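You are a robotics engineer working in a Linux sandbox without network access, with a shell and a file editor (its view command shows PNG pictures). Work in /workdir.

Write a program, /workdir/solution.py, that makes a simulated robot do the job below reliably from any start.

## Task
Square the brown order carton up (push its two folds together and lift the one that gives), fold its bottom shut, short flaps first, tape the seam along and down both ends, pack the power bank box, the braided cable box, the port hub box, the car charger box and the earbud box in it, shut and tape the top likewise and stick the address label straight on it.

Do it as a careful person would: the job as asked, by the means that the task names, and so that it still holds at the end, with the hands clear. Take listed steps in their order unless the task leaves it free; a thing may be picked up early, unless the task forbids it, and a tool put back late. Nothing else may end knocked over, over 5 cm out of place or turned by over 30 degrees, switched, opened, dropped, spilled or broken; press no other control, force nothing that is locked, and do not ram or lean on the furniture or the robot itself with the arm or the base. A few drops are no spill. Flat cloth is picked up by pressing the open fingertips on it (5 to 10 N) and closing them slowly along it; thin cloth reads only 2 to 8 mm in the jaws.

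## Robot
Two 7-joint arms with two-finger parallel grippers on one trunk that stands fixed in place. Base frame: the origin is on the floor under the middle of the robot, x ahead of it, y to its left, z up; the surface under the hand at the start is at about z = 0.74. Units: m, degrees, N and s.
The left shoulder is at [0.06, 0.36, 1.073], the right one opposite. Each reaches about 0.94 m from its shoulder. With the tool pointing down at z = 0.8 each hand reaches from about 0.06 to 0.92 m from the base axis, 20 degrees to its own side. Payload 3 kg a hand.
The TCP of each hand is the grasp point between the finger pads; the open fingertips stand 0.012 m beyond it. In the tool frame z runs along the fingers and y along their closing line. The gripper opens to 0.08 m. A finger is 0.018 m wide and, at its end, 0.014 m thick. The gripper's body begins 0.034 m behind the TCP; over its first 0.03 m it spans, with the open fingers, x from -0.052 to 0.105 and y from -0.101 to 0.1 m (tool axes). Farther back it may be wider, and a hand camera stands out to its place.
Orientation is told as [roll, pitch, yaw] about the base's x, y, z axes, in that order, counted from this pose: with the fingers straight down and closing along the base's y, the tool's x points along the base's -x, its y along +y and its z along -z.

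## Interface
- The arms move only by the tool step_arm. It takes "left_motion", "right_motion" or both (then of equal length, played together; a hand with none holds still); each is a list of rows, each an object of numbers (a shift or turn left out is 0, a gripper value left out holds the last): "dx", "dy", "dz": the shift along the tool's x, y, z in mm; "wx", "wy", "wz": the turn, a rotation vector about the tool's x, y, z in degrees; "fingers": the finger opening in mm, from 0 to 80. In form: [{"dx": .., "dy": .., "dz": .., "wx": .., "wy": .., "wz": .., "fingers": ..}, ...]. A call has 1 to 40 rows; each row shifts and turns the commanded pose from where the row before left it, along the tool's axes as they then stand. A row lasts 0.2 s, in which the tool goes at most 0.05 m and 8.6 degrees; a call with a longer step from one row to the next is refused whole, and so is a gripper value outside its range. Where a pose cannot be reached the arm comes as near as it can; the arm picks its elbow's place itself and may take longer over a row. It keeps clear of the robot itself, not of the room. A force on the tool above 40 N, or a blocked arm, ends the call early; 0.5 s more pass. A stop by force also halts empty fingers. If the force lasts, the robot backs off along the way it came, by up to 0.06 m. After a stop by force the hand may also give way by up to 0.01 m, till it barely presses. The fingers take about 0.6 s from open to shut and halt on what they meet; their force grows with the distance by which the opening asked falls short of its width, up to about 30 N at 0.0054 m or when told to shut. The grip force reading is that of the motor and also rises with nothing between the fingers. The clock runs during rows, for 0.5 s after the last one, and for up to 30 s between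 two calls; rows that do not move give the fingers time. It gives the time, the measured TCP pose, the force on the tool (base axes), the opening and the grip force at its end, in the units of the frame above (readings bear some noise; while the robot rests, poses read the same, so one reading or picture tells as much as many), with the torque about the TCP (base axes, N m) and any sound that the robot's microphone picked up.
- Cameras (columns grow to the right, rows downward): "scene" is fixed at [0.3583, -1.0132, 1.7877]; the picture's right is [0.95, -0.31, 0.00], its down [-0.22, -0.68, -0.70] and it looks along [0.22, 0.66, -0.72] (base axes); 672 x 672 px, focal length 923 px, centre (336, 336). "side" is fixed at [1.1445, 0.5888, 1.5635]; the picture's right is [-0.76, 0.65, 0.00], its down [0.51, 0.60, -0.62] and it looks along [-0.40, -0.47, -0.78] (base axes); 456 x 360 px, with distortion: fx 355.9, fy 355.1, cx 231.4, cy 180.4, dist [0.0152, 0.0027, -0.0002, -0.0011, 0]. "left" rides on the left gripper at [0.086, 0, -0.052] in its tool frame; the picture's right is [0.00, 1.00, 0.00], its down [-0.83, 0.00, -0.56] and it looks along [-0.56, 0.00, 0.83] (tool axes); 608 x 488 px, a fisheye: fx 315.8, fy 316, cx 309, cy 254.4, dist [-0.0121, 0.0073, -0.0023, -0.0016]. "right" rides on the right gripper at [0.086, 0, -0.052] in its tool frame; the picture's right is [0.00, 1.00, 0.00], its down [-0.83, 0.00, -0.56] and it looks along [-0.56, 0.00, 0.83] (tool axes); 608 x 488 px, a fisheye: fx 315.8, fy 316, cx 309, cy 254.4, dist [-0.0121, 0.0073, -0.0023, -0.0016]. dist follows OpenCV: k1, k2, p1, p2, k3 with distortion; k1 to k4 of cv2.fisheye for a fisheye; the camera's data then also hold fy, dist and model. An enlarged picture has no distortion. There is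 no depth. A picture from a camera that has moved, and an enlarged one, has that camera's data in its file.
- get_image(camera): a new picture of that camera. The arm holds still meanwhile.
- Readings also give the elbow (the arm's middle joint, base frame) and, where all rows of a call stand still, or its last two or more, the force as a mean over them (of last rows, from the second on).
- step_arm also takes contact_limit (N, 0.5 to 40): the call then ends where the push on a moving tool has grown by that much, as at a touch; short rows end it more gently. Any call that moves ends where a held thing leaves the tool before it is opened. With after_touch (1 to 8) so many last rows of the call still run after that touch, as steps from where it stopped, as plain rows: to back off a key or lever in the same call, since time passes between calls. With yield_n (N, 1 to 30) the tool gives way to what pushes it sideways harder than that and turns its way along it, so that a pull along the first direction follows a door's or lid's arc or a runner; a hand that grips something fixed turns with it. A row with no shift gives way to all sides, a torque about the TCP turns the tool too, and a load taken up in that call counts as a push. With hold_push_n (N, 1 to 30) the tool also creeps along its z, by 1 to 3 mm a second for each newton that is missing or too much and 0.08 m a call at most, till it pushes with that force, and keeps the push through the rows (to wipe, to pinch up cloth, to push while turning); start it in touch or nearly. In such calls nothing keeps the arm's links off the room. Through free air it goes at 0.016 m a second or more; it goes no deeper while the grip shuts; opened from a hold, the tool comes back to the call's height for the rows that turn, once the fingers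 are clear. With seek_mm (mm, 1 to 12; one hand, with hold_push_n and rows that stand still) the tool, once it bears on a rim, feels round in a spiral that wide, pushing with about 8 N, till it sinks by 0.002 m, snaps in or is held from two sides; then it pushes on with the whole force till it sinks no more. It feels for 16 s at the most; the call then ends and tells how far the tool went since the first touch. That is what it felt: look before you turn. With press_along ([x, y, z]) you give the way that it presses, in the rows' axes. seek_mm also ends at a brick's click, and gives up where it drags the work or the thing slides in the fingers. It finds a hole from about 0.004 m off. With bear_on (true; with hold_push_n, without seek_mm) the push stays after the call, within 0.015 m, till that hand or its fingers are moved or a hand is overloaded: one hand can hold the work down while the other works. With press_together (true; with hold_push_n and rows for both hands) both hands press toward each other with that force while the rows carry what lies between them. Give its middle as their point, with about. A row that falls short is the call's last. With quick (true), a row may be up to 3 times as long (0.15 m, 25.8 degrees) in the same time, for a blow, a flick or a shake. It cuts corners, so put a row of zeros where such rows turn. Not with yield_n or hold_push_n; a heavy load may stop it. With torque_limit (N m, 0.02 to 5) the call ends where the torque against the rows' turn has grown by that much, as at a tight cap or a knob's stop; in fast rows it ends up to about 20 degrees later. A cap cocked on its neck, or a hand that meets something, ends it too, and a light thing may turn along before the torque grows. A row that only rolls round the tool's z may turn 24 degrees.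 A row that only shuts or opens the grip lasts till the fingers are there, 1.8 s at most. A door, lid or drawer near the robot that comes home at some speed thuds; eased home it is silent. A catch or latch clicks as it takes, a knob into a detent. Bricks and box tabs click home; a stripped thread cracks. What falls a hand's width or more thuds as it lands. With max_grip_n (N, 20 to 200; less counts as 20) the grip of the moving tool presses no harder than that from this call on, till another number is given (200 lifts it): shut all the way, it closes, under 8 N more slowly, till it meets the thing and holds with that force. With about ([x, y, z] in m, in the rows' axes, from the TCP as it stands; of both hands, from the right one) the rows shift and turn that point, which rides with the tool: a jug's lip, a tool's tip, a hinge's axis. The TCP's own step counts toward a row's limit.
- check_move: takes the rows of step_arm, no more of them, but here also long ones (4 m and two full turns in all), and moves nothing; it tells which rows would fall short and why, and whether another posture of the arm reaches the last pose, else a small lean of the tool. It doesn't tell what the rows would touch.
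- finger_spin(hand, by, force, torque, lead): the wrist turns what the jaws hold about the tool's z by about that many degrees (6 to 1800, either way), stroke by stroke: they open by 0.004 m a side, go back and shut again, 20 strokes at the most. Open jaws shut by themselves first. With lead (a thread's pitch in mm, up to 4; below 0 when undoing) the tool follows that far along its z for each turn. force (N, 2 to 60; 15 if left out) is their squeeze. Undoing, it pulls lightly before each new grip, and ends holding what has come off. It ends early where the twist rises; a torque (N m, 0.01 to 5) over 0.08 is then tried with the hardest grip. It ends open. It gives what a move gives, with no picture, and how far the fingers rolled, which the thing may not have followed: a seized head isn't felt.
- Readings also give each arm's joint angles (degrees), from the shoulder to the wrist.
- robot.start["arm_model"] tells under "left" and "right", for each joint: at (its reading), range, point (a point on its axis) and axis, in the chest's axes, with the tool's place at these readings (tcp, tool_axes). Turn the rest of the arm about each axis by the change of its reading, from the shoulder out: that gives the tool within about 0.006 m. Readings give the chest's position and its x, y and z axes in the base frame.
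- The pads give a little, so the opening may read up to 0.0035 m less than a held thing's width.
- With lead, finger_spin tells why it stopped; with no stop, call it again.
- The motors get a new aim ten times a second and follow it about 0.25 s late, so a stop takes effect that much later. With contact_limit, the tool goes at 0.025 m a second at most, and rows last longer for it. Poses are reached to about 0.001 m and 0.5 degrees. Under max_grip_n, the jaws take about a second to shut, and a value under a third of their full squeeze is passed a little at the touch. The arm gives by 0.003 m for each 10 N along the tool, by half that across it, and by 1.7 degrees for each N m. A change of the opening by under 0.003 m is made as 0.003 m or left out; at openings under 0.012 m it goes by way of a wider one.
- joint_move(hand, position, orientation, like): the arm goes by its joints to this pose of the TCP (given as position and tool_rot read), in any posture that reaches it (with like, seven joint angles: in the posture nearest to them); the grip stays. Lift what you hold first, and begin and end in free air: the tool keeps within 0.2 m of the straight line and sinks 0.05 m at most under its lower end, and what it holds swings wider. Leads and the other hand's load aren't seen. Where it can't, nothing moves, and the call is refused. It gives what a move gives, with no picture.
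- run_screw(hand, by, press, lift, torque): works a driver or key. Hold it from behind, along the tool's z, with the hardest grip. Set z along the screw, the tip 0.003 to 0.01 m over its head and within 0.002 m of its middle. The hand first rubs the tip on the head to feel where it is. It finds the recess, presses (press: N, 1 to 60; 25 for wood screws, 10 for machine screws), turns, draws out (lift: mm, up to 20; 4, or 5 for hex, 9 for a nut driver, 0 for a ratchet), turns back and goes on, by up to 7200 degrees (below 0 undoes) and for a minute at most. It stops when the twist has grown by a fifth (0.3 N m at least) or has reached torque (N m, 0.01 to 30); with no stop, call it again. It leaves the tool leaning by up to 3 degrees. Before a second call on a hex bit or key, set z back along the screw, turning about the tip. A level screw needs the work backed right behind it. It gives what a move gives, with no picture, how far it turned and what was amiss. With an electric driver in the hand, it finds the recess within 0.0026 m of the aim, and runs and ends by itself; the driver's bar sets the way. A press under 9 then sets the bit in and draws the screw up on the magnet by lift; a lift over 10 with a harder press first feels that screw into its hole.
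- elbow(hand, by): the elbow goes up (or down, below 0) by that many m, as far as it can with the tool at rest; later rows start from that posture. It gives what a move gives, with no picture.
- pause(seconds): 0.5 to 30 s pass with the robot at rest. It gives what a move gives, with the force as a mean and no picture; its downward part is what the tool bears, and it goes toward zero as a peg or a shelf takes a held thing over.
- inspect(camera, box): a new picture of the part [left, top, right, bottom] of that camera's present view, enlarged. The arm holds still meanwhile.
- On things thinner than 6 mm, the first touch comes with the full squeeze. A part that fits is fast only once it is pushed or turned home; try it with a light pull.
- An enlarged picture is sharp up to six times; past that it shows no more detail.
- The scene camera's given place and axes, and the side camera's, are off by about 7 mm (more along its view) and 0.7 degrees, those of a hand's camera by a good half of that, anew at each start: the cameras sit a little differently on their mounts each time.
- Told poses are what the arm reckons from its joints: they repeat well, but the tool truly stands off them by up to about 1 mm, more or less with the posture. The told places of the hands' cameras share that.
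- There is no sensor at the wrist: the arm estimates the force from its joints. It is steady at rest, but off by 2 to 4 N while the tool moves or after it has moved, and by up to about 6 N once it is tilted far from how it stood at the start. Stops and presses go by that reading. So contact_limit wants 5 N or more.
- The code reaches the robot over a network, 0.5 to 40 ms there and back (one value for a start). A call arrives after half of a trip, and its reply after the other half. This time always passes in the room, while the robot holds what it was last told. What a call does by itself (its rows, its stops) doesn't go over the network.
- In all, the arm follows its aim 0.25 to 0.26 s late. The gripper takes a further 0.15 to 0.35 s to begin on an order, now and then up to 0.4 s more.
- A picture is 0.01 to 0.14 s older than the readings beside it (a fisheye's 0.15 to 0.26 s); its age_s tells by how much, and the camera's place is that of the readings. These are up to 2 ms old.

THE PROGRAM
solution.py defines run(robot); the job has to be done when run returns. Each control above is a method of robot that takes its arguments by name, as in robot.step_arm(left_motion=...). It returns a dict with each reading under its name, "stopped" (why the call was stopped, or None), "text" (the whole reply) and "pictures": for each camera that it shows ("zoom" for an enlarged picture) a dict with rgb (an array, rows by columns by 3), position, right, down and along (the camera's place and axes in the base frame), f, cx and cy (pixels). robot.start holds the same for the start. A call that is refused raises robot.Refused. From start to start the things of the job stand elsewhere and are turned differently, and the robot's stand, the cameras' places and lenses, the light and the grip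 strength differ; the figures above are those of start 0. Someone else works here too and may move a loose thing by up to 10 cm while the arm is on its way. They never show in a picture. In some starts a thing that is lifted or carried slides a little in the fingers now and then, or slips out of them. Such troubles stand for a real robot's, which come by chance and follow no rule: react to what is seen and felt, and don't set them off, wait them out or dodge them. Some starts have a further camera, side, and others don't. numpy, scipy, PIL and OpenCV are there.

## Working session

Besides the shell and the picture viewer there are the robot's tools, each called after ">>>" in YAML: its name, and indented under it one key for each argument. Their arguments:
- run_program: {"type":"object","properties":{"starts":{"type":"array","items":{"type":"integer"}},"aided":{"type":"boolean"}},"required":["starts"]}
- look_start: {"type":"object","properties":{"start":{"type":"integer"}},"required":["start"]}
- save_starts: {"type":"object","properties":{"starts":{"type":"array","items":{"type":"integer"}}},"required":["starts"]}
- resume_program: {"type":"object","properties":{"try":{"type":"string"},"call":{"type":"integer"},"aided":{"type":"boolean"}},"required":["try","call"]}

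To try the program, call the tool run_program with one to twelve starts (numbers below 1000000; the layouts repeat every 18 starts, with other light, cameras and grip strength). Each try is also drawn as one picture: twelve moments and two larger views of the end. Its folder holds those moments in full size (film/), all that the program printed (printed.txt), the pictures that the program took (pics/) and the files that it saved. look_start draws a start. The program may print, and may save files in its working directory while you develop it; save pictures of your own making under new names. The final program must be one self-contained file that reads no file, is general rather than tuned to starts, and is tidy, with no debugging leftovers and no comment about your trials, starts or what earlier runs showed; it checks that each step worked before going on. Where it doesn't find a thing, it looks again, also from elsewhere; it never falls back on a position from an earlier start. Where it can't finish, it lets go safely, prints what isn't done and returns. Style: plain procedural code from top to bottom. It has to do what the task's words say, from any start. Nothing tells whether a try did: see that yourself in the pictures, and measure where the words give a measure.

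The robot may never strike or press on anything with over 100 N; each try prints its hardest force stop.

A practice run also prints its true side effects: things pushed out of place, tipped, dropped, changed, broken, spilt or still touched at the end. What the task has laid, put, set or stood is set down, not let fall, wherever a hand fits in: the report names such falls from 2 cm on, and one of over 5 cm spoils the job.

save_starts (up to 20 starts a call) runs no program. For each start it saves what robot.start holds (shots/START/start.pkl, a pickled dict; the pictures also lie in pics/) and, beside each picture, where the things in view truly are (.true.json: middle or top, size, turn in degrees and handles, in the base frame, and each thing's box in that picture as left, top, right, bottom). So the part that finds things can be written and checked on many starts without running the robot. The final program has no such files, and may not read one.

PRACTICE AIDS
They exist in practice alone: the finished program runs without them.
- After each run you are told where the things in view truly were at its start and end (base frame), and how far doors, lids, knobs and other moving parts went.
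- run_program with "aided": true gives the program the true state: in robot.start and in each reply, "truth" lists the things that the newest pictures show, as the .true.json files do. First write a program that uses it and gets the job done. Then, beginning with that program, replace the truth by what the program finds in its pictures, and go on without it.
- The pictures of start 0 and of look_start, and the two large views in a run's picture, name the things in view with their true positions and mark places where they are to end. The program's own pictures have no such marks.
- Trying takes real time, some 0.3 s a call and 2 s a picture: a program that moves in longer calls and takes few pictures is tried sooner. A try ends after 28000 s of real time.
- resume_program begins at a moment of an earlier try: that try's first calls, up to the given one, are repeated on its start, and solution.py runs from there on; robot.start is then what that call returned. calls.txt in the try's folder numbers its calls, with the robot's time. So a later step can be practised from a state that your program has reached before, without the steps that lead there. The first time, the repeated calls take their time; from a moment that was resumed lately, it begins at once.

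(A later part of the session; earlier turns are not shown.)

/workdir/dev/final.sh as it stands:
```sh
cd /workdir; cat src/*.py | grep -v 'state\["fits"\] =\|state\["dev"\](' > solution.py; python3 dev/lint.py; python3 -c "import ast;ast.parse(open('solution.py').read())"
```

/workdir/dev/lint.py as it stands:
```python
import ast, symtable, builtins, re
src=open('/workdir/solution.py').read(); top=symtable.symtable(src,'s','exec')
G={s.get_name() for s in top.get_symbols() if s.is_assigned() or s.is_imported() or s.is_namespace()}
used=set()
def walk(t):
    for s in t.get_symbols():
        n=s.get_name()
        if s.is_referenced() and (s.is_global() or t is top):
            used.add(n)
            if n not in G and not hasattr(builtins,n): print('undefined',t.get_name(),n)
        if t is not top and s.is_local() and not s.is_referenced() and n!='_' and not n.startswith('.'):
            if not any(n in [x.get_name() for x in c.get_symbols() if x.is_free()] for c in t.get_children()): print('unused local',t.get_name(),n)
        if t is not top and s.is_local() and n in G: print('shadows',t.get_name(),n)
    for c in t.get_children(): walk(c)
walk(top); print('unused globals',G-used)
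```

View /workdir/v/a.png

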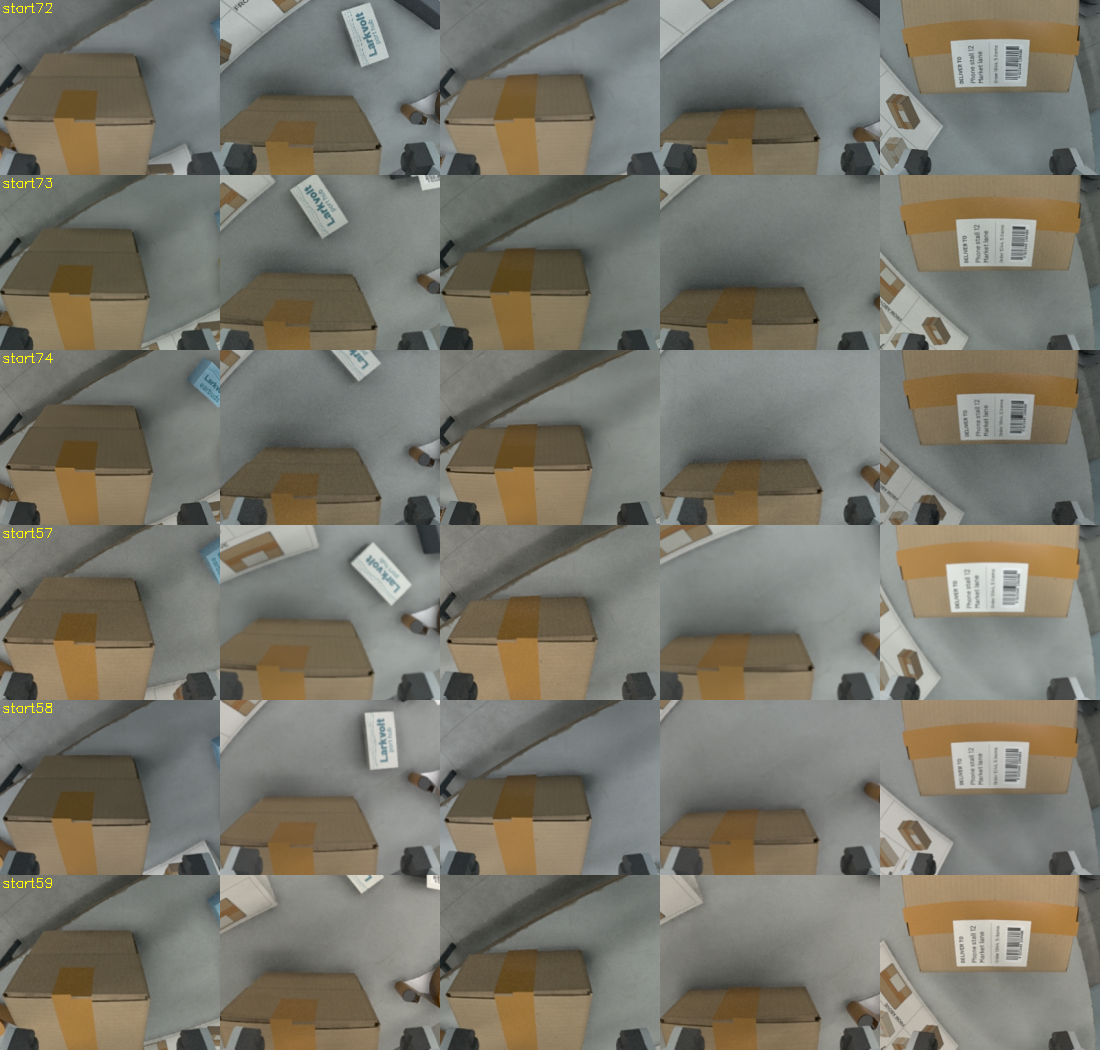

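View /workdir/v/b.png

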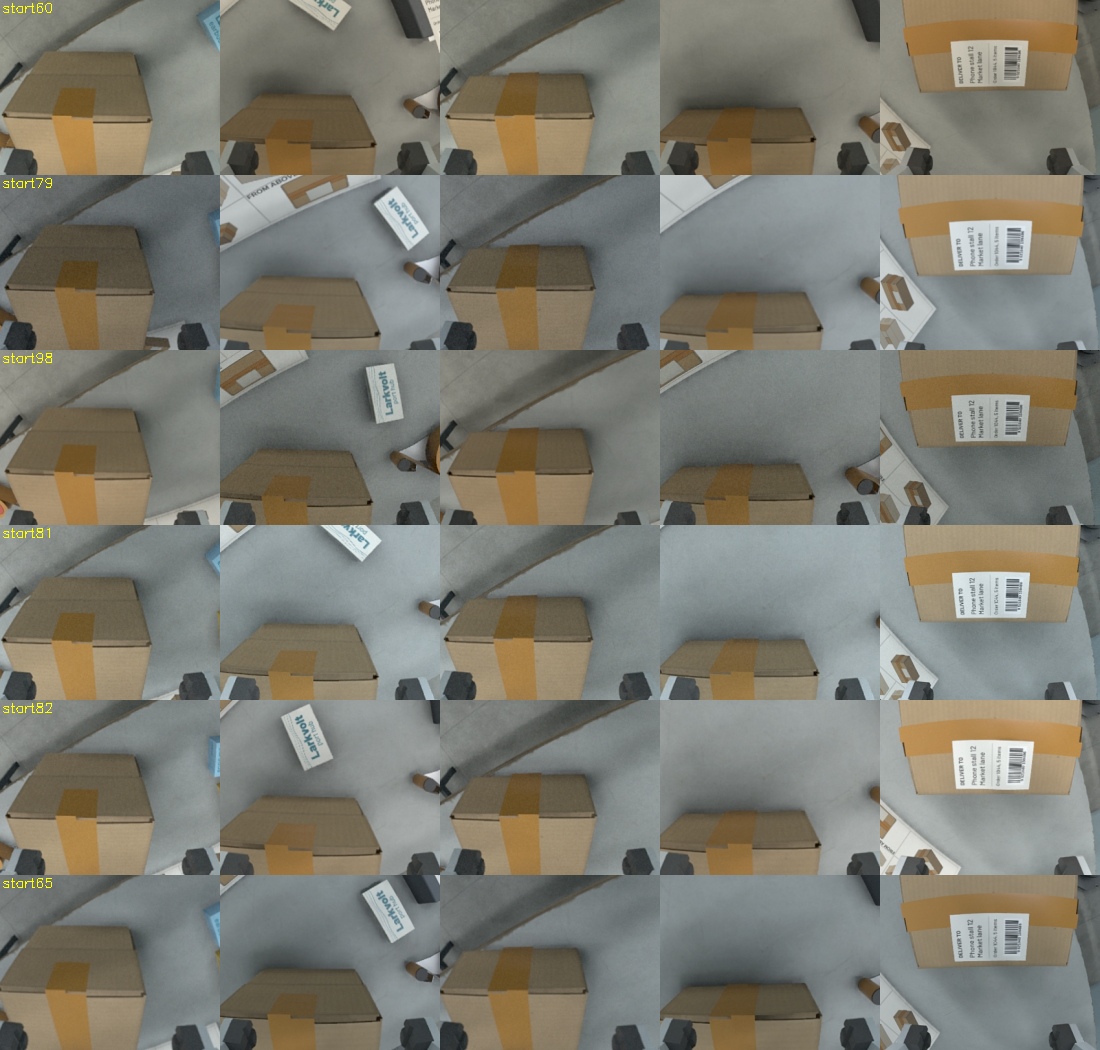

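```bash
cd /workdir && sh dev/final.sh; wc solution.py; sed -n 1,400p solution.py
```

```text
unused local move first
unused local outline parts
unused local lambda values
unused local in_sight faces
unused local prism pose
unused local scene carton
unused local scene mounts
unused local lying_faces half
unused local lying_faces ends
unused local best spread
unused local find_lying spread
unused local find_lying options
unused local find_lying shift
unused local tune_cameras middle
unused local tune_cameras x
unused local tune_cameras y
unused local tune_cameras camera
unused local targets angle
unused local targets reach
unused local targets lean
unused local targets jaws
unused local crowded pose
unused local see_handle handle
unused local see_handle views
unused local roll carton
unused local is_taped covered
unused local is_taped end
unused local covered places
unused local covered w
unused local roomy_spot colour
unused local drag_box nearer
unused local find_box box
unused local see_packed w
unused globals {'run'}
 1568  9526 72263 solution.py
"""Make up the order carton, pack it, tape it and label it."""
from contextlib import suppress

import cv2
import numpy as np
from scipy.optimize import least_squares
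from scipy.spatial.transform import Rotation

# Lengths are in metres and angles in degrees. A flat pose is (x, y, heading). It spans a frame
# with u along the heading, w to the left of u and z up from the floor.
TABLE = 0.74
LENGTH, WIDTH, DEPTH, FLAP, BOARD = 0.26, 0.18, 0.10, 0.088, 0.0037
RIM_ON_FLAPS = TABLE + FLAP + DEPTH + 0.003
RIM_ON_BOTTOM = TABLE + DEPTH + 0.004
FEEDER_TOP = TABLE + 0.075
LABEL_SIZE = 0.114, 0.076
WORK = np.array([0.672, -0.045, -30.0])  # both arms reach all round a carton that stands like this
PACK = np.array([0.64, 0.025, 0.0])  # standing like this it leaves room to pick the boxes up
BASE = np.zeros(3)
HANDS = ("left", "right")
UP = np.array([0.0, 0.0, 1.0])
TOOL_DOWN = np.diag([-1.0, 1.0, -1.0])
POSTURE = [0, 0, 0, 106, 15, 73, -74]  # of either arm at its place of rest
TIP = 0.012  # the fingertips stand this far beyond the TCP

state = {"sounds": "", "ignored": []}


class Failed(Exception):
    """A step could not be done."""


# ---------------------------------------------------------------- geometry

def unit(v):
    v = np.asarray(v, float)
    return v / np.linalg.norm(v)


def cos(angle):
    return np.cos(np.radians(angle))


def sin(angle):
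    return np.sin(np.radians(angle))


def wrap(angle, period=360.0):
    return (angle + period / 2) % period - period / 2


def turn(axis, angle):
    return Rotation.from_rotvec(unit(axis) * np.radians(angle)).as_matrix()


def way(pose, u, w, z=0.0):
    """A direction of the pose's frame in base axes."""
    c, s = cos(pose[2]), sin(pose[2])
    return np.array([u * c - w * s, u * s + w * c, z])


def at(pose, u, w, z):
    """A point of the pose's frame in the base frame."""
    return np.array([pose[0], pose[1], 0.0]) + way(pose, u, w, z)


def local(pose, point):
    """A point of the base frame in the pose's frame."""
    return way((0, 0, -pose[2]), point[0] - pose[0], point[1] - pose[1], point[2])


def shifted(pose, u, w, angle=0.0):
    return np.array([*at(pose, u, w, 0)[:2], pose[2] + angle])


def down(pose, camera, lean=(0, 0)):
    """Tool axes: fingers down, the camera toward (u, w), the wrist leaning toward (u, w)."""
    x = unit(way(pose, *camera))
    axes = np.column_stack([x, np.cross(-UP, x), -UP])
    angle = np.hypot(*lean)
    return turn(np.cross(UP, way(pose, *lean)), angle) @ axes if angle else axes


# ---------------------------------------------------------------- the arms

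def call(name, **arguments):
    try:
        reply = getattr(state["robot"], name)(**arguments)
    except state["robot"].Refused as refusal:
        raise Failed("the robot refused a call (%s)" % refusal)
    if "left_position" in reply:
        state["reading"] = reply
        state["sounds"] += "".join(line for line in reply["text"].splitlines() if line.startswith("heard"))
    return reply


def heard():
    """The sounds that have come since the last time of asking."""
    sounds, state["sounds"] = state["sounds"], ""
    return sounds


def tool(hand):
    """The measured position and axes of a hand."""
    reading = state["reading"]
    axes = Rotation.from_euler("xyz", reading[hand + "_tool_rot"], degrees=True).as_matrix()
    return np.array(reading[hand + "_position"], float), axes @ TOOL_DOWN


def force(hand):
    return np.array(state["reading"][hand + "_ft_force"], float)


def opening(hand):
    return state["reading"][hand + "_width"]


def in_reach(hand, position, axes):
    wrist = position - 0.21 * axes[:, 2] - [0.06, 0.36 if hand == "left" else -0.36, 1.073]
    along = wrist @ axes[:, 2]
    return np.hypot(along, np.linalg.norm(wrist - along * axes[:, 2]) - 0.088) < 0.705


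def plan(targets, step, angle):
    """Rows that lead the hands together through lists of (position, axes[, fingers])."""
    now = {hand: state["aim"][hand] for hand in targets}
    rows = {hand: [] for hand in targets}
    for points in zip(*targets.values()):
        legs, count = {}, 1
        for hand, point in zip(targets, points):
            position, axes = now[hand]
            shift = np.zeros(3) if point[0] is None else point[0] - position
            spin = np.zeros(3) if point[1] is None else Rotation.from_matrix(axes.T @ point[1]).as_rotvec()
            legs[hand] = shift, spin, point[2] if len(point) > 2 else None
            count = max(count, np.linalg.norm(shift) / step, np.degrees(np.linalg.norm(spin)) / angle)
        count = int(np.ceil(count - 1e-6))
        for hand, (shift, spin, jaws) in legs.items():
            position, axes = now[hand]
            for _ in range(count):
                values = [*(axes.T @ shift * 1000 / count), *(np.degrees(spin) / count)]
                row = dict(zip(("dx", "dy", "dz", "wx", "wy", "wz"), map(float, values)))
                if jaws is not None:
                    row["fingers"] = float(jaws)
                rows[hand].append(row)
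                axes = axes @ Rotation.from_rotvec(spin / count).as_matrix()
            now[hand] = position + shift, axes
    return rows, now


def move(left=None, right=None, step=0.04, angle=8.0, touch=None):
    """Move the hands; with touch (N), end at a contact and tell whether there was one."""
    targets = {hand: points if isinstance(points, list) else [points]
               for hand, points in zip(HANDS, (left, right)) if points is not None}
    rows, end = plan(targets, step, angle)
    options = {"contact_limit": touch} if touch else {}
    for first in range(0, len(next(iter(rows.values()))), 40):
        reply = call("step_arm", **{hand + "_motion": rows[hand][first:first + 40] for hand in rows}, **options)
        short = "out of reach" in reply["text"] or "would meet" in reply["text"]
        if reply["stopped"] or short:
            state["aim"].update({hand: tool(hand) for hand in rows})
            if touch and not short and "left the tool" not in reply["stopped"]:
                return True
            raise Failed("a move fell short (%s)" % (reply["stopped"] or "out of reach"))
    state["aim"].update(end)
    return False


def move_both(pairs, **options):
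    """Move both hands through a list of (left target, right target)."""
    return move([pair[0] for pair in pairs], [pair[1] for pair in pairs], **options)


def move_one(hand, points, **options):
    return move(**{hand: points}, **options)


def settle(*hands):
    """Count further moves from where these hands truly are; for use in free air."""
    state["aim"].update({hand: tool(hand) for hand in hands or HANDS})


def press(hand, direction, newtons, limit):
    """From free air, creep along direction until the hand pushes this hard; tell how far off the touch was."""
    settle(hand)
    free, gone, pushing = force(hand), 0.0, 0.0
    while pushing < newtons:
        if gone > limit:
            raise Failed("the %s hand met nothing where it should press" % hand)
        step = np.clip((newtons - pushing) / 2500, 0.002 if pushing < 1.5 else 0.001, 0.003)
        move_one(hand, (state["aim"][hand][0] + step * direction, None))
        gone, pushing = gone + step, (free - force(hand)) @ direction
    return gone - pushing / 1800


def fingers(**openings):
    call("step_arm", **{hand + "_motion": [{"fingers": float(mm)}] for hand, mm in openings.items()})


def raised(hand, by, *jaws):
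    """The target that lies this much above the hand's present aim."""
    return (state["aim"][hand][0] + by * UP, None, *jaws)


def above(target, by, *jaws):
    return (target[0] + by * UP, target[1], *(jaws or target[2:]))


def side_of(hand):
    return 1 if hand == "left" else -1


def home(hand):
    """A hand's place of rest: its camera overlooks the work, and its wrist can turn far either way."""
    side = side_of(hand)
    return np.array([0.62, 0.28 * side, 1.16]), down(BASE, (-0.3, side), (0, 15 * side)), 80


def go_home(*hands):
    """Bring these hands to rest, and undo any twist that their arms have gathered."""
    hands = hands or HANDS
    try:
        move(**{hand: home(hand) for hand in hands})
        astray = [hand for hand in hands if np.abs(state["reading"][hand + "_joint angles"][:4:2]).max() > 25]
    except Failed:
        astray = hands
    for hand in astray:
        position, axes, _ = home(hand)
        orientation = Rotation.from_matrix(axes @ TOOL_DOWN).as_euler("xyz", degrees=True)
        call("joint_move", hand=hand, position=position.tolist(), orientation=orientation.tolist(), like=POSTURE)
        settle(hand)


def back_off(*hands):
    """After a mishap, set down what these hands hold, open them and take them up and away."""
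    hands = hands or HANDS
    settle(*hands)
    for hand in hands:
        if 0.002 < opening(hand) < 0.07 and state["reading"][hand + "_gripper_force"] > 15:
            with suppress(Failed):
                move_one(hand, raised(hand, TABLE + 0.017 - tool(hand)[0][2]), step=0.005, touch=8)
    fingers(**{hand: min(80, opening(hand) * 1000 + 14) for hand in hands})
    for hand in hands:
        position = state["aim"][hand][0]
        nearer = np.array([min(position[0], 0.72), position[1], max(position[2], 1.06)])
        for target in (raised(hand, 0.04), (nearer, None)):
            with suppress(Failed):
                move_one(hand, target, step=0.02)
    go_home(*hands)


# ---------------------------------------------------------------- seeing

# Hues as the logarithms of red and of blue over green, counted from the table's grey.
HUES = {"brown": (0.22, -0.29), "yellow": (0.22, -0.86), "green": (-0.15, -0.82), "red": (0.75, -0.13),
        "blue": (-0.36, 0.17), "orange": (0.42, -0.65)}
OUTLOOKS = (0.72, 0.36, 1.08), (0.66, 0.56, 1.06), (0.78, 0.24, 1.1), (0.6, 0.24, 1.12)


def look(*hands):
    """Pictures from the hands' cameras, with the cameras' places and colours corrected."""
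    call("pause", seconds=0.5)
    state["views"] = [prepare(hand, call("get_image", camera=hand)["pictures"][hand]) for hand in hands]
    return list(state["views"])


def prepare(hand, picture):
    light = np.log(cv2.GaussianBlur(picture["rgb"].astype(np.float32), (0, 0), 0.8) + 6) - state["grey"][hand]
    axes = np.column_stack([picture["right"], picture["down"], picture["along"]])
    view = remounted(dict(picture, hand=hand, light=np.float32(light), axes=axes), state["mount"][hand])
    return dict(view, ignored=cv2.dilate(silhouette(view, state["ignored"]), np.ones((7, 7))))


def remounted(view, mount):
    """The view of a camera that sits off by this shift and turn, in its own axes."""
    return dict(view, position=view["position"] + view["axes"] @ mount[:3],
                axes=view["axes"] @ Rotation.from_rotvec(mount[3:]).as_matrix())


def project(view, points):
    """Where points of the base frame lie in a fisheye picture."""
    seen = (points - view["position"]) @ view["axes"]
    aside = np.linalg.norm(seen[..., :2], axis=-1) + 1e-9
    angle = np.minimum(np.arctan2(aside, seen[..., 2]), 1.3)
    bent = angle * np.polyval([*view["dist"][::-1], 1], angle ** 2)
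    return seen[..., :2] * (bent / aside)[..., None] * [view["f"], view["fy"]] + [view["cx"] - 0.5, view["cy"] - 0.5]


def in_view(view, pixels):
    """Which pixels show the room rather than the lens's rim, the hand's own body or a thing to be ignored."""
    height, width = view["rgb"].shape[:2]
    x, y = pixels[..., 0], pixels[..., 1]
    framed = (x > 3) & (x < width - 4) & (y > 3) & (y < height - 70)
    heeded = sample(view["ignored"], pixels).reshape(x.shape) < 0.5
    return framed & heeded & (np.hypot(x - view["cx"], y - view["cy"]) < 0.52 * width)


def sample(image, pixels):
    pixels = pixels.astype(np.float32)
    return cv2.remap(image, pixels[..., 0], pixels[..., 1], cv2.INTER_LINEAR, borderMode=cv2.BORDER_REPLICATE)


def likeness(view, colour):
    """For each pixel, how much it has this colour: about 1 on such a thing and 0 on the table."""
    light = view["light"]
    hue = light[..., ::2] - light[..., 1:2]
    if colour == "white":
        return np.clip(light.min(-1), -0.4, 1) / 0.5
    if colour == "pale":  # white in the shade of the carton
        return np.clip(1 - np.linalg.norm(hue, axis=-1) / 0.36, 0, 1)
    axis = np.float32(HUES[colour]) / np.dot(HUES[colour], HUES[colour])
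    return np.clip(np.minimum(hue @ axis, 1) - np.abs(hue @ (axis[::-1] * np.float32([1, -1]))), 0, 1)


def outline(faces, count):
    """So many points along each edge of each face."""
    parts = (np.arange(count)[:, None] + 0.5) / count
    return [(face[:, None] + parts * (np.roll(face, -1, 0) - face)[:, None]) for face in faces]


def silhouette(view, faces):
    """A picture that is 1 where a model lies and 0 elsewhere."""
    mask = np.zeros(view["rgb"].shape[:2], np.float32)
    for face, rim in zip(faces, outline(faces, 8)):
        ring = project(view, np.concatenate([face[:, None], rim], 1)).reshape(-1, 2)
        cv2.fillPoly(mask, [np.int32(ring * 16)], 1.0, shift=4)
    return mask


def coverage(views, colour, faces):
    """How many more pixels of this colour than of others a model covers."""
    return sum(np.sum(silhouette(view, faces) * (2 * likeness(view, colour) - 1)) for view in views)


def find_edges(view, score, faces, count, reach):
    """Search across a model's silhouette for the picture's edges.

    Gives the silhouette's points (as indices), their outward normals, the edges' pixels and which edges were found.
    """
    rims = [project(view, rim) for rim in outline(faces, count)]
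    pixels = np.concatenate(rims).reshape(-1, 2)
    normals = np.gradient(np.concatenate(rims), axis=1).reshape(-1, 2)[:, ::-1] * [1, -1]
    normals /= np.linalg.norm(normals, axis=1, keepdims=True) + 1e-9
    sides = sample(silhouette(view, faces), pixels[:, None] + np.array([[-2.5], [2.5]]) * normals[:, None])
    normals *= np.sign(sides[:, :1] - sides[:, 1:])
    chosen = np.flatnonzero((np.abs(sides[:, 0] - sides[:, 1]) > 0.9) & in_view(view, pixels))
    pixels, normals = pixels[chosen], normals[chosen]
    if not len(chosen):
        return chosen, normals, pixels, np.zeros(0, bool)
    offsets = np.arange(-reach - 2, reach + 2.1, 0.5)
    profile = sample(score, pixels[:, None] + offsets[:, None] * normals[:, None])
    drop, offsets = profile[:, :-8] - profile[:, 8:], offsets[4:-4]
    best = np.argmax(drop * (1 - 0.4 * np.abs(offsets) / reach), 1)
    weight = np.maximum(drop, 0) ** 2 * (np.abs(offsets - offsets[best][:, None]) < 2.6) + 1e-9
    edges = pixels + normals * (weight @ offsets / weight.sum(1))[:, None]
    return chosen, normals, edges, drop[np.arange(len(best)), best] > 0.25


def fit(scene, guess, spread, count=12, reaches=(24, 16, 10, 6, 4, 4), slack=1.8):
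    """Adjust a scene's values until its silhouettes lie on the edges of coloured things.

    scene gives a list of (view, colour, faces) for values, and spread tells how far each may be off its guess.
    Gives the values and the share of the silhouettes that fits within slack pixels.
    """
    guess, spread = np.array(guess, float), np.array(spread, float)
    scores, values = [likeness(view, colour) for view, colour, _ in scene(guess)], guess
    for reach in reaches:
        marks = [find_edges(view, score, faces, count, reach) for (view, _, faces), score in zip(scene(values), scores)]

        def misfit(change):
            gaps = [change]
            for (view, _, faces), (chosen, normals, edges, found) in zip(scene(guess + change * spread), marks):
                points = np.concatenate(outline(faces, count)).reshape(-1, 3)[chosen]
                gaps.append(((project(view, points) - edges) * normals).sum(1)[found])
            return np.concatenate(gaps)

        result = least_squares(misfit, (values - guess) / spread, loss="cauchy", f_scale=reach / 5, max_nfev=8)
        values = guess + result.x * spread
    fitting = np.sum(np.abs(result.fun[len(values):]) < slack)
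    return values, fitting / max(sum(len(mark[0]) for mark in marks), 2 * count)


def fit_thing(views, colour, model, guess, spread=(0.02, 0.02, 10), **options):
    return fit(lambda values: [(view, colour, model(values)) for view in views], guess, spread, **options)


def table_grid(z, cell):
    x, y = np.meshgrid(np.arange(0.44, 1.08, cell), np.arange(-0.68, 0.68, cell))
    return np.stack([x, y, np.full_like(x, z)], -1)


def spot(views, colour, model, headings, cell=0.004):
    """The flat poses at which a model, seen from above, best matches the table's map of a colour."""
    grid = table_grid(max(face[:, 2].max() for face in model(BASE)), cell)
    pixels = [project(view, grid) for view in views]
    seen = [in_view(view, p) for view, p in zip(views, pixels)]
    chart = sum(sample(likeness(view, colour), p) * s for view, p, s in zip(views, pixels, seen))
    chart = np.float32(chart / np.maximum(sum(seen), 1))
    half = int(max(np.hypot(*face[:, :2].T).max() for face in model(BASE)) / cell) + 5
    matches = []
    for heading in headings:
```

```bash
cd /workdir && sed -n 400,820p solution.py
```

```text
    for heading in headings:
        shape = np.zeros((2 * half + 1,) * 2, np.float32)
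        for face in model((0, 0, heading)):
            cv2.fillPoly(shape, [np.int32((face[:, :2] / cell + half) * 16)], 1.0, shift=4)
        ring = cv2.dilate(shape, np.ones((7, 7))) - shape
        matches.append(cv2.filter2D(chart, -1, shape / shape.sum() - ring / ring.sum()))
    best, poses = np.max(matches, 0), []
    for _ in range(4):
        row, column = np.unravel_index(best.argmax(), best.shape)
        if best[row, column] > 0.25:
            poses.append(np.array([*grid[row, column, :2], headings[np.argmax([m[row, column] for m in matches])]]))
        best[np.linalg.norm(grid - grid[row, column], axis=-1) < 0.05] = 0
    return poses


def in_sight(views, faces):
    """The share of a model's corners that the pictures take in."""
    return np.mean([in_view(view, project(view, np.concatenate(faces))) for view in views])


def locate(views, colour, model, headings=range(-90, 90, 6)):
    """The flat pose of the thing that best fits a model, or None."""
    fits = [fit_thing(views, colour, model, pose, count=8, reaches=(14, 8, 5, 3))
            for pose in spot(views, colour, model, headings)]
    fits = [(pose, share) for pose, share in fits if share > (0.86 if colour == "white" else 0.62)]
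    return max(fits, key=lambda result: result[1] * (1 + in_sight(views, model(result[0]))), default=[None])[0]


def outlook(hand, x, y, z):
    """The target from which a hand looks down on its own side of the table."""
    return np.array([x, y * side_of(hand), z]), down(BASE, (0, side_of(hand)), (-15, 0)), 80


def search(hand, name, colour, model, *headings):
    """Look for a thing from one place after another over this hand's side, until it is seen whole."""
    glimpsed = None
    for place in OUTLOOKS:
        move_one(hand, outlook(hand, *place))
        views = look(hand)
        pose = locate(views, colour, model, *headings)
        if pose is not None and in_sight(views, model(pose)) > 0.9:
            return pose
        glimpsed = glimpsed if pose is None else pose
    if glimpsed is None:
        raise Failed("the %s was not found" % name)
    return glimpsed


def close_in(hand, pose, hover, name, *thing):
    """Hover over a thing and look again, until it lies where the hand expects it; give its flat pose."""
    for _ in range(4):
        move_one(hand, hover(pose))
        seen = locate(look(hand), *thing)
        if seen is not None and np.linalg.norm(seen[:2] - pose[:2]) < 0.015:
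            return seen
        pose = search(hand, name, *thing) if seen is None else seen
    raise Failed("the %s did not stay in its place" % name)


def prism(pose, corners, low, high):
    """The faces of an upright prism over corners (u, w) of a pose."""
    foot = np.array([at(pose, u, w, low) for u, w in corners])
    top = foot + (high - low) * UP
    return [top] + [np.array([foot[k - 1], foot[k], top[k], top[k - 1]]) for k in range(len(corners)) if high > low]


def oblong(length, width, shift=0.0):
    return np.array([[1, 1], [-1, 1], [-1, -1], [1, -1]]) * [length / 2, width / 2] + [shift, 0]


def measure_grey(view):
    """The light that the bare table sends: the commonest hue on it that is not the carton's brown."""
    pixels = project(view, table_grid(TABLE, 0.01)[8:-8, 12:-8])
    light = sample(view["light"], pixels)[in_view(view, pixels)]
    warmth = light[:, 0] - light[:, 2]
    grey = np.percentile(warmth, 20)
    for _ in range(3):
        table = np.abs(warmth - grey) < 0.12
        grey = np.median(warmth[table])
    return np.median(light[table], 0)


def measure_mounts(views, flat):
    """Find how the cameras sit on the hands, from how they see the flat carton from several sides."""
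    def scene(values):
        carton, mounts = lying_faces(values[:4]), {"left": values[4:10], "right": values[10:]}
        return [(remounted(view, mounts[view["hand"]]), "brown", carton) for view in views]

    spread = [0.02, 0.02, 10, 0.5] + [0.004, 0.004, 0.008, 0.008, 0.008, 0.008] * 2
    values, share = fit(scene, [*flat, 2.0] + [0] * 12, spread, count=12)
    return {"left": values[4:10], "right": values[10:]}, share


def lying_faces(values):
    """The tube that lies on a long wall at a flat pose, opened to an angle: the two sides of each wall."""
    long, short = np.array([LENGTH / 2, 0]), WIDTH * np.array([cos(values[3]), sin(values[3])])
    ring, faces = np.array([-long, long, long + short, short - long]) + [0, TABLE + BOARD], []
    for first, second, half in zip(ring, np.roll(ring, -1, 0), (0.1415, 0.139) * 2):
        along = unit(second - first)
        for out in (0, BOARD):
            ends = np.array([first + 0.0013 * along, second - 0.0013 * along]) + out * np.array([along[1], -along[0]])
            faces.append(np.array([at(values, ends[k, 0], side * half, ends[k, 1])
                                   for k, side in ((0, 1), (1, 1), (1, -1), (0, -1))]))
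    return faces


def flat_faces(flat):
    return lying_faces([*flat, 2.0])


def standing_faces(values, rim):
    """The carton at a flat pose, with the angle of its corners and those of its far, left, near and right flaps."""
    half, side = LENGTH / 2 + 0.002, (WIDTH / 2 + 0.002) * np.array([cos(values[3]), sin(values[3])])
    corners = [(half, 0) - side, (half, 0) + side, (-half, 0) + side, (-half, 0) - side]
    faces = prism(values, corners, TABLE, rim)
    for k, angle in enumerate(values[4:]):
        first, second = faces[0][k], faces[0][(k + 1) % 4]
        along = unit(second - first)
        flap = FLAP * (cos(angle) * UP + sin(angle) * np.cross(UP, along))
        first, second = first + 0.004 * along, second - 0.004 * along
        faces.append(np.array([first, second, second + flap, first + flap]))
    return faces


def gun_faces(gun):
    """The gun's red parts: its handle and the hub of its roll."""
    hub = [(0.0784 + 0.0375 * cos(angle), 0.0257 + 0.0375 * sin(angle)) for angle in range(0, 360, 30)]
    handle = prism(gun, oblong(0.1285, 0.021, -0.044), TABLE + 0.014, TABLE + 0.044)
    return handle + prism(gun, hub, TABLE + 0.0547, TABLE + 0.0547)


def label_faces(label, level=FEEDER_TOP):
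    return prism(label, oblong(*LABEL_SIZE), level, level)


def see_carton(rim, *flap_angles, hands=HANDS):
    """Look at the standing carton and note its flat pose and its flaps' angles; give the angle of its corners.

    Each of flap_angles is a guess at how the far, left, near and right flaps may stand.
    """
    def best(views, shifts):
        guesses = [[*shifted(state["carton"], *shift), 90, *flaps] for shift in shifts for flaps in flap_angles]
        spread = [0.02, 0.02, 8, 3, 10, 10, 10, 10]
        fits = [fit_thing(views, "brown", lambda values: standing_faces(values, rim), guess, spread)
                for guess in guesses]
        return max(fits, key=lambda result: coverage(views, "brown", standing_faces(result[0], rim)))

    go_home(*hands)
    views = look(*hands)
    values, share = best(views, [(0, 0)])
    if share < 0.6:
        move(**{hand: (state["aim"][hand][0] + [0.05, 0.04 * side_of(hand), 0.02], None) for hand in hands})
        views += look(*hands)
        values, share = best(views, [(u, w) for u in (-0.07, 0, 0.07) for w in (-0.07, 0, 0.07)])
    if share < 0.45:
        raise Failed("the carton does not stand as it should")
    state.update(carton=values[:3], flaps=values[4:])
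    return values[3]


# ---------------------------------------------------------------- opening the carton

def find_lying(spread, **options):
    """Look for the tube that lies on a long wall, opened to about this angle; give its flat pose and angle."""
    go_home()
    views = []
    for shift in ([0, 0, 0], [0.06, -0.06, -0.04], [-0.04, 0.06, 0.02]):
        move(*[(home(hand)[0] + np.multiply(shift, [1, side_of(hand), 1]), None) for hand in HANDS])
        views += look(*HANDS)
        fits = [fit_thing(views, "brown", lying_faces, [*pose, angle], (0.02, 0.02, 10, 6), **options)
                for pose in spot(views, "brown", flat_faces, range(-135, -44, 5))[:2] for angle in spread]
        values, share = max(fits, key=lambda result: result[1], default=(None, 0))
        if share > 0.5:
            return values[:3], values[3]
    raise Failed("the carton was not found")


def tune_cameras():
    """Measure the cameras' colours on the table, and their places on the hands by the flat carton."""
    state.update(grey=dict.fromkeys(HANDS, np.zeros(3)), mount=dict.fromkeys(HANDS, np.zeros(6)))
    go_home()
    state["grey"] = {view["hand"]: measure_grey(view) for view in look(*HANDS)}
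    for _ in range(3):
        flat, _ = find_lying([2], reaches=(24, 16, 14, 14), slack=8)
        middle, views = np.clip(at(flat, WIDTH / 2, 0, 1.04), [0.6, -0.02, 0], [0.67, 0.02, 2]), []
        for x, y, camera in ((0, 0.16, (-1, 0)), (-0.11, 0.17, (0, 1)), (0.09, 0.16, (0, 1)), (0, 0.16, (1, 0.2))):
            move(*[(middle + [x, y * side, 0], down(BASE, (camera[0], camera[1] * side))) for side in (1, -1)])
            views += look(*HANDS)
        mounts, share = measure_mounts(views, flat)
        if share > 0.7:
            state["mount"] = mounts
            return
    raise Failed("the cameras' pictures of the carton do not agree")


def drag(hand, touch, goal, newtons):
    """Press the fingertips on a thing at the target touch and slide it along the table to the target goal."""
    move_one(hand, above(touch, 0.07))
    settle(hand)
    if move_one(hand, above(touch, 0.008), step=0.005, touch=8):
        if tool(hand)[0][2] > touch[0][2] + 0.045:
            raise Failed("the fingers landed on something")
        move_one(hand, raised(hand, 0.005))
    press(hand, -UP, newtons, 0.025)
    move_one(hand, above(goal, state["aim"][hand][0][2] - touch[0][2]), step=0.005, angle=2, touch=3 * newtons)
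    move_one(hand, raised(hand, 0.07), step=0.02)


def clear_of_gun(flat):
    """Slide the flat carton away from the gun's roller until the hand has room between them."""
    roller = at(search("right", *GUN), 0.185, -0.037, 0)
    for _ in range(3):
        gap = local(flat, roller)[0] - ROLLER_RADIUS - LENGTH / 2 - WIDTH
        if gap > 0.036:
            break
        touch, goal = [(at(flat, u, 0, TABLE + 0.013 + TIP), down(flat, (1, 0)), 80) for u in (0.2, 0.156 + gap)]
        drag("right", touch, goal, 9)
        flat, _ = find_lying([2])
    return flat


def fold_targets(flat, spread, squeeze, shift=0.0, rock=0.0, lean=0.0):
    """Both hands' targets on the two folds of the lying tube, opened to the angle spread and rocked up by rock."""
    pivot = np.array([LENGTH / 2 + shift, TABLE + BOARD])
    low = pivot + LENGTH * np.array([-cos(rock), sin(rock)])
    high = pivot + WIDTH * np.array([cos(spread - rock), sin(spread - rock)])
    push = (squeeze - 0.004 * sin(spread / 2)) * unit(high - low) * [1, rock > 0]
    low, high = low + push, high - push
    axes = down(flat, (-1, 0), (-lean, 0))
    left = at(flat, low[0], 0, low[1]) + axes @ [0.009, 0, -0.0098]
    right = at(flat, high[0] + 0.009, 0, high[1] + 0.0035)
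    return (left, axes), (right, down(flat, (1, 0)))


def beside_folds(flat, out, z):
    """Both hands' targets with the fingertips at this height, this far outside the two folds."""
    return ((at(flat, -LENGTH / 2 - out, 0, TABLE + z + TIP), down(flat, (-1, 0)), 60),
            (at(flat, LENGTH / 2 + WIDTH + out, 0, TABLE + z + TIP), down(flat, (1, 0)), 60))


def open_tube(flat):
    """Push the two folds together, lift the right one and work the creases well past square."""
    move(*beside_folds(flat, -0.03, 0.14))
    seen, share = fit_thing(look(*HANDS), "brown", flat_faces, flat, reaches=(24, 16, 10, 8, 8), slack=6)
    if share < 0.56 or np.linalg.norm(seen[:2] - flat[:2]) > 0.012:
        raise Failed("the carton has moved")
    flat = (flat + seen) / 2
    move(*beside_folds(flat, -0.012, 0.05))
    settle()
    move_both([beside_folds(flat, -0.012, 0.02), beside_folds(flat, 0.021, 0.02)], step=0.008)
    if not move(*beside_folds(flat, 0.014, 0.005), step=0.005, touch=12):
        move(*beside_folds(flat, 0.013, 0.0015), step=0.005)
    if max(tool(hand)[0][2] for hand in HANDS) > TABLE + TIP + 0.006:
        raise Failed("there is no room beside the folds")
    lifting = [(2, 0.017), (6, 0.017), (12, 0.012), (20, 0.007), (30, 0.005), (40, 0.004), (41, 0.004, 0, 0.3),
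               (42, 0.004, 0.08, 0.3)]
    move_both([fold_targets(flat, *point) for point in lifting], step=0.006)
    working = [(55, 0.004, 0.1, 3, 20), (70, 0.004, 0.1, 8, 30), (90, 0.004, 0.1, 16, 40),
               (110, 0.004, 0.1, 25, 50), (120, 0.004, 0.1, 30, 52), (130, 0.004, 0.1, 34, 54),
               (120, 0.002, 0.1, 30, 52), (110, 0.002, 0.1, 25, 50), (90, 0.002, 0.1, 14, 40),
               (70, 0.002, 0.1, 5, 28), (60, 0.002, 0.1, 2, 20), (48, -0.005, 0.1, 1, 15)]
    move_both([fold_targets(flat, *point) for point in working], step=0.012, angle=3)
    left, right = state["aim"]["left"][0], state["aim"]["right"][0]
    move([(left + way(flat, -0.01, 0, 0.06), None), (at(flat, -0.08, 0, 1.0), down(flat, (-1, 0)))],
         [(right + way(flat, 0.02, 0, 0.03), None), (at(flat, 0.36, 0, 1.05), None)])


def grip(hand, width, what):
    """Shut the fingers and make sure that they hold something of this width."""
    fingers(**{hand: 0})
    if not max(width - 0.005, 0.001) < opening(hand) < width + 0.003:
        raise Failed("the fingers missed " + what)


def stand_tube(lying, spread):
    """Pinch the upper bottom flap of the lying tube and stand the tube on its top flaps."""
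    level = down(lying, (-1, 0), (0, -90))
    pinch = at(lying, WIDTH * cos(spread) - 0.06, -0.119, TABLE + 0.0056 + WIDTH * sin(spread))
    before = pinch + way(lying, 0, -0.07)
    move(left=[(at(lying, -0.18, -0.14, 1.03), down(lying, (-1, 0)), 50),
               (before + way(lying, -0.06, 0, 0.1), down(lying, (-1, 0), (0, -45))), (before, level)])
    move(left=(pinch, level), step=0.02)
    grip("left", BOARD, "the flap")
    place = np.array([0.675, 0.0, -50.0])
    ahead = np.array([0, 0, -90.0])
    move(left=[raised("left", 0.03), (np.array([0.61, 0.0, 0.99]), down(ahead, (-1, 0), (0, -90))),
               (np.array([0.68, 0.05, 1.09]), down(ahead, (-1, 0), (0, -45))),
               (np.array([0.72, 0.08, 1.08]), down(ahead, (-1, 0))),
               (at(place, -0.06, 0.092, 1.04), down(place, (-1, 0))),
               (at(place, -0.06, 0.092, 1.003), None)], step=0.02, angle=5)
    return place


def square_tube(place, spread):
    """With a long flap in each hand, shear the standing tube until it rests square."""
    def targets(pose, angle, z):
        offset = -WIDTH * cos(angle)
        back = max(0.0, offset) / 2
        return ((at(pose, -0.06 - back, 0.092, z), down(pose, (-1, 0))),
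                (at(pose, 0.09 + offset - back, 0.092 - 0.184 * sin(angle), z), down(pose, (1, 0), (20, 0))))

    right = targets(place, spread, 1.004)[1]
    move(right=above(right, 0.07, 60))
    move(right=right, step=0.02)
    grip("right", BOARD, "the flap")
    move_both([targets(place, angle, 1.01) for angle in np.linspace(spread, 133, 6)], step=0.015)
    call("pause", seconds=30)
    path = [targets(place, angle, 1.01) for angle in (120, 105, 90)]
    path += [targets(place + (WORK - place) * part, 90, 1.01) for part in (0.25, 0.5, 0.75, 1)]
    move_both(path + [targets(WORK, 90, 1.002)], step=0.015)
    fingers(left=30, right=30)
    move(raised("left", 0.06), raised("right", 0.06))
    state["carton"] = WORK


def square_up():
    tune_cameras()
    for _ in range(6):
        pose, spread = find_lying([2, 45])
        try:
            if spread > 30:
                place = stand_tube(pose, spread)
                break
            open_tube(clear_of_gun(pose))
        except Failed:
            back_off("right", "left")
    else:
        raise Failed("the carton could not be opened and stood up")
    square_tube(place, 71)
    if abs(see_carton(RIM_ON_FLAPS, UPRIGHT) - 90) > 8:
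        raise Failed("the carton did not stay square")


# ---------------------------------------------------------------- folding the flaps

# How the far, left, near and right flaps rest after each step, counted from upright toward shut.
UPRIGHT, SPLAYED, OPEN = (0, 0, 0, 0), (0, -38, 0, -38), (-15, -38, -40, -38)
CREASED, FOLDED, SHUT = (60, -38, 60, -38), (90, 52, 90, 52), (90, 90, 90, 90)


def flap_point(carton, rim, side, angle, reach, along):
    """A point of a flap and the flap's outward normal.

    side is the flap's outward direction (u, w), angle counts from upright toward shut,
    reach is the distance from the crease and along the shift along the crease.
    """
    out = way(carton, *side)
    crease = at(carton, side[0] * LENGTH / 2 + abs(side[1]) * along, side[1] * WIDTH / 2 + abs(side[0]) * along, rim)
    return crease + reach * (UP * cos(angle) - out * sin(angle)), out * cos(angle) + UP * sin(angle)


def on_flap(carton, rim, side, angle, reach, axes, along=0.0):
    """The target that puts the shut fingertips on the outside of a flap."""
    point, normal = flap_point(carton, rim, side, angle, reach, along)
    clear = 0.004 + 0.009 * abs(normal @ axes[:, 0]) + 0.014 * abs(normal @ axes[:, 1])
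    return point + clear * normal - TIP * axes[:, 2], axes


def astride_flap(carton, rim, side, angle, reach, axes, jaws, along=0.0):
    """The target that has a flap between the open jaws, with the inner fingertip on its inside."""
    point, _ = flap_point(carton, rim, side, angle, reach, along)
    outward = axes[:, 1] * np.sign(axes[:, 1] @ way(carton, *side))
    return point - TIP * axes[:, 2] + outward * jaws / 2000, axes, jaws


def splay(targets):
    """Bend two facing flaps outward at once, so that the carton stays where it is."""
    start = targets(12, 0.065, 8, 70)
    move(above(start[0], 0.05), above(start[1], 0.05))
    move(*start, step=0.02)
    bend = [(0, 0.065, 8, 60), (-15, 0.065, 5), (-30, 0.065, 0), (-45, 0.065, -5), (-60, 0.065, -10), (-75, 0.065, -10)]
    move_both([targets(*point) for point in bend], step=0.01)
    call("pause", seconds=3)
    move_both([targets(*point) for point in ((-50, 0.065, -5), (-25, 0.075, 0), (-15, 0.115, 0))], step=0.02)


def splay_long_flaps(carton, rim):
    def targets(angle, reach, lean, jaws=50):
        return [astride_flap(carton, rim + 0.003, (0, side), angle, reach,
                             down(carton, (-side, 0), (0, side * lean)), jaws) for side in (1, -1)]

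    splay(targets)


def splay_near_flap(carton, rim):
    """Bend the near short flap out of the forearms' way; the far one is only sprung against it."""
    def targets(angle, reach, lean, jaws=50):
        return (astride_flap(carton, rim - 0.002, (-1, 0), angle, reach, down(carton, (0, 1), (-lean, 0)), jaws),
                astride_flap(carton, rim - 0.002, (1, 0), max(angle, -33), reach, down(carton, (0, -1), (-15, -15)),
                             jaws, -0.02))

    splay(targets)


def crease_short_flaps(carton, rim):
    """Fold both short flaps in at once and well past level, so that they rest half shut."""
    def targets(angle, reach, part):
        left = down(carton, (0, -1), (-21 * part, 15 * part))
        right = down(carton, (0, -1), (16 * part - 10, -6))
        return (on_flap(carton, rim - 0.005, (-1, 0), angle, reach, left, 0.015),
                on_flap(carton, rim - 0.005, (1, 0), angle, reach, right, 0.015))

    outward = -10 if rim == RIM_ON_FLAPS else -28
    start = targets(outward, 0.074, 0)
    move(above(start[0], 0.04, 0), above(start[1], 0.04, 0))
    folding = [(outward, 0.074, 0), (0, 0.074, 0), (15, 0.072, 0.3), (30, 0.065, 0.6), (45, 0.058, 0.9), (60, 0.05, 1),
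               (75, 0.044, 1), (90, 0.043, 1), (111, 0.043, 1)]
    move_both([targets(*point) for point in folding], step=0.008)
    call("pause", seconds=10)
    move_both([targets(*point) for point in ((80, 0.046, 1), (50, 0.055, 1), (25, 0.09, 0.6))], step=0.02)
    move(left=(at(carton, -0.04, 0.02, rim + 0.11), down(carton, (0, -1))),
         right=(at(carton, 0.1, -0.24, rim + 0.12), down(carton, (0, -1))))


def fold_long_flaps(carton, rim):
    """Hold the short flaps down with the left hand and fold the long ones over them."""
    def front(angle, reach=0.07, lean=58):
        return on_flap(carton, rim, (0, -1), angle, reach, down(carton, (0, -1), (0, -max(lean, -angle))), 0.01)

    def back(angle, reach=0.07, lean=55):
        return on_flap(carton, rim, (0, 1), angle, reach, down(carton, (0, -1), (0, max(lean, -angle))), -0.045)
```

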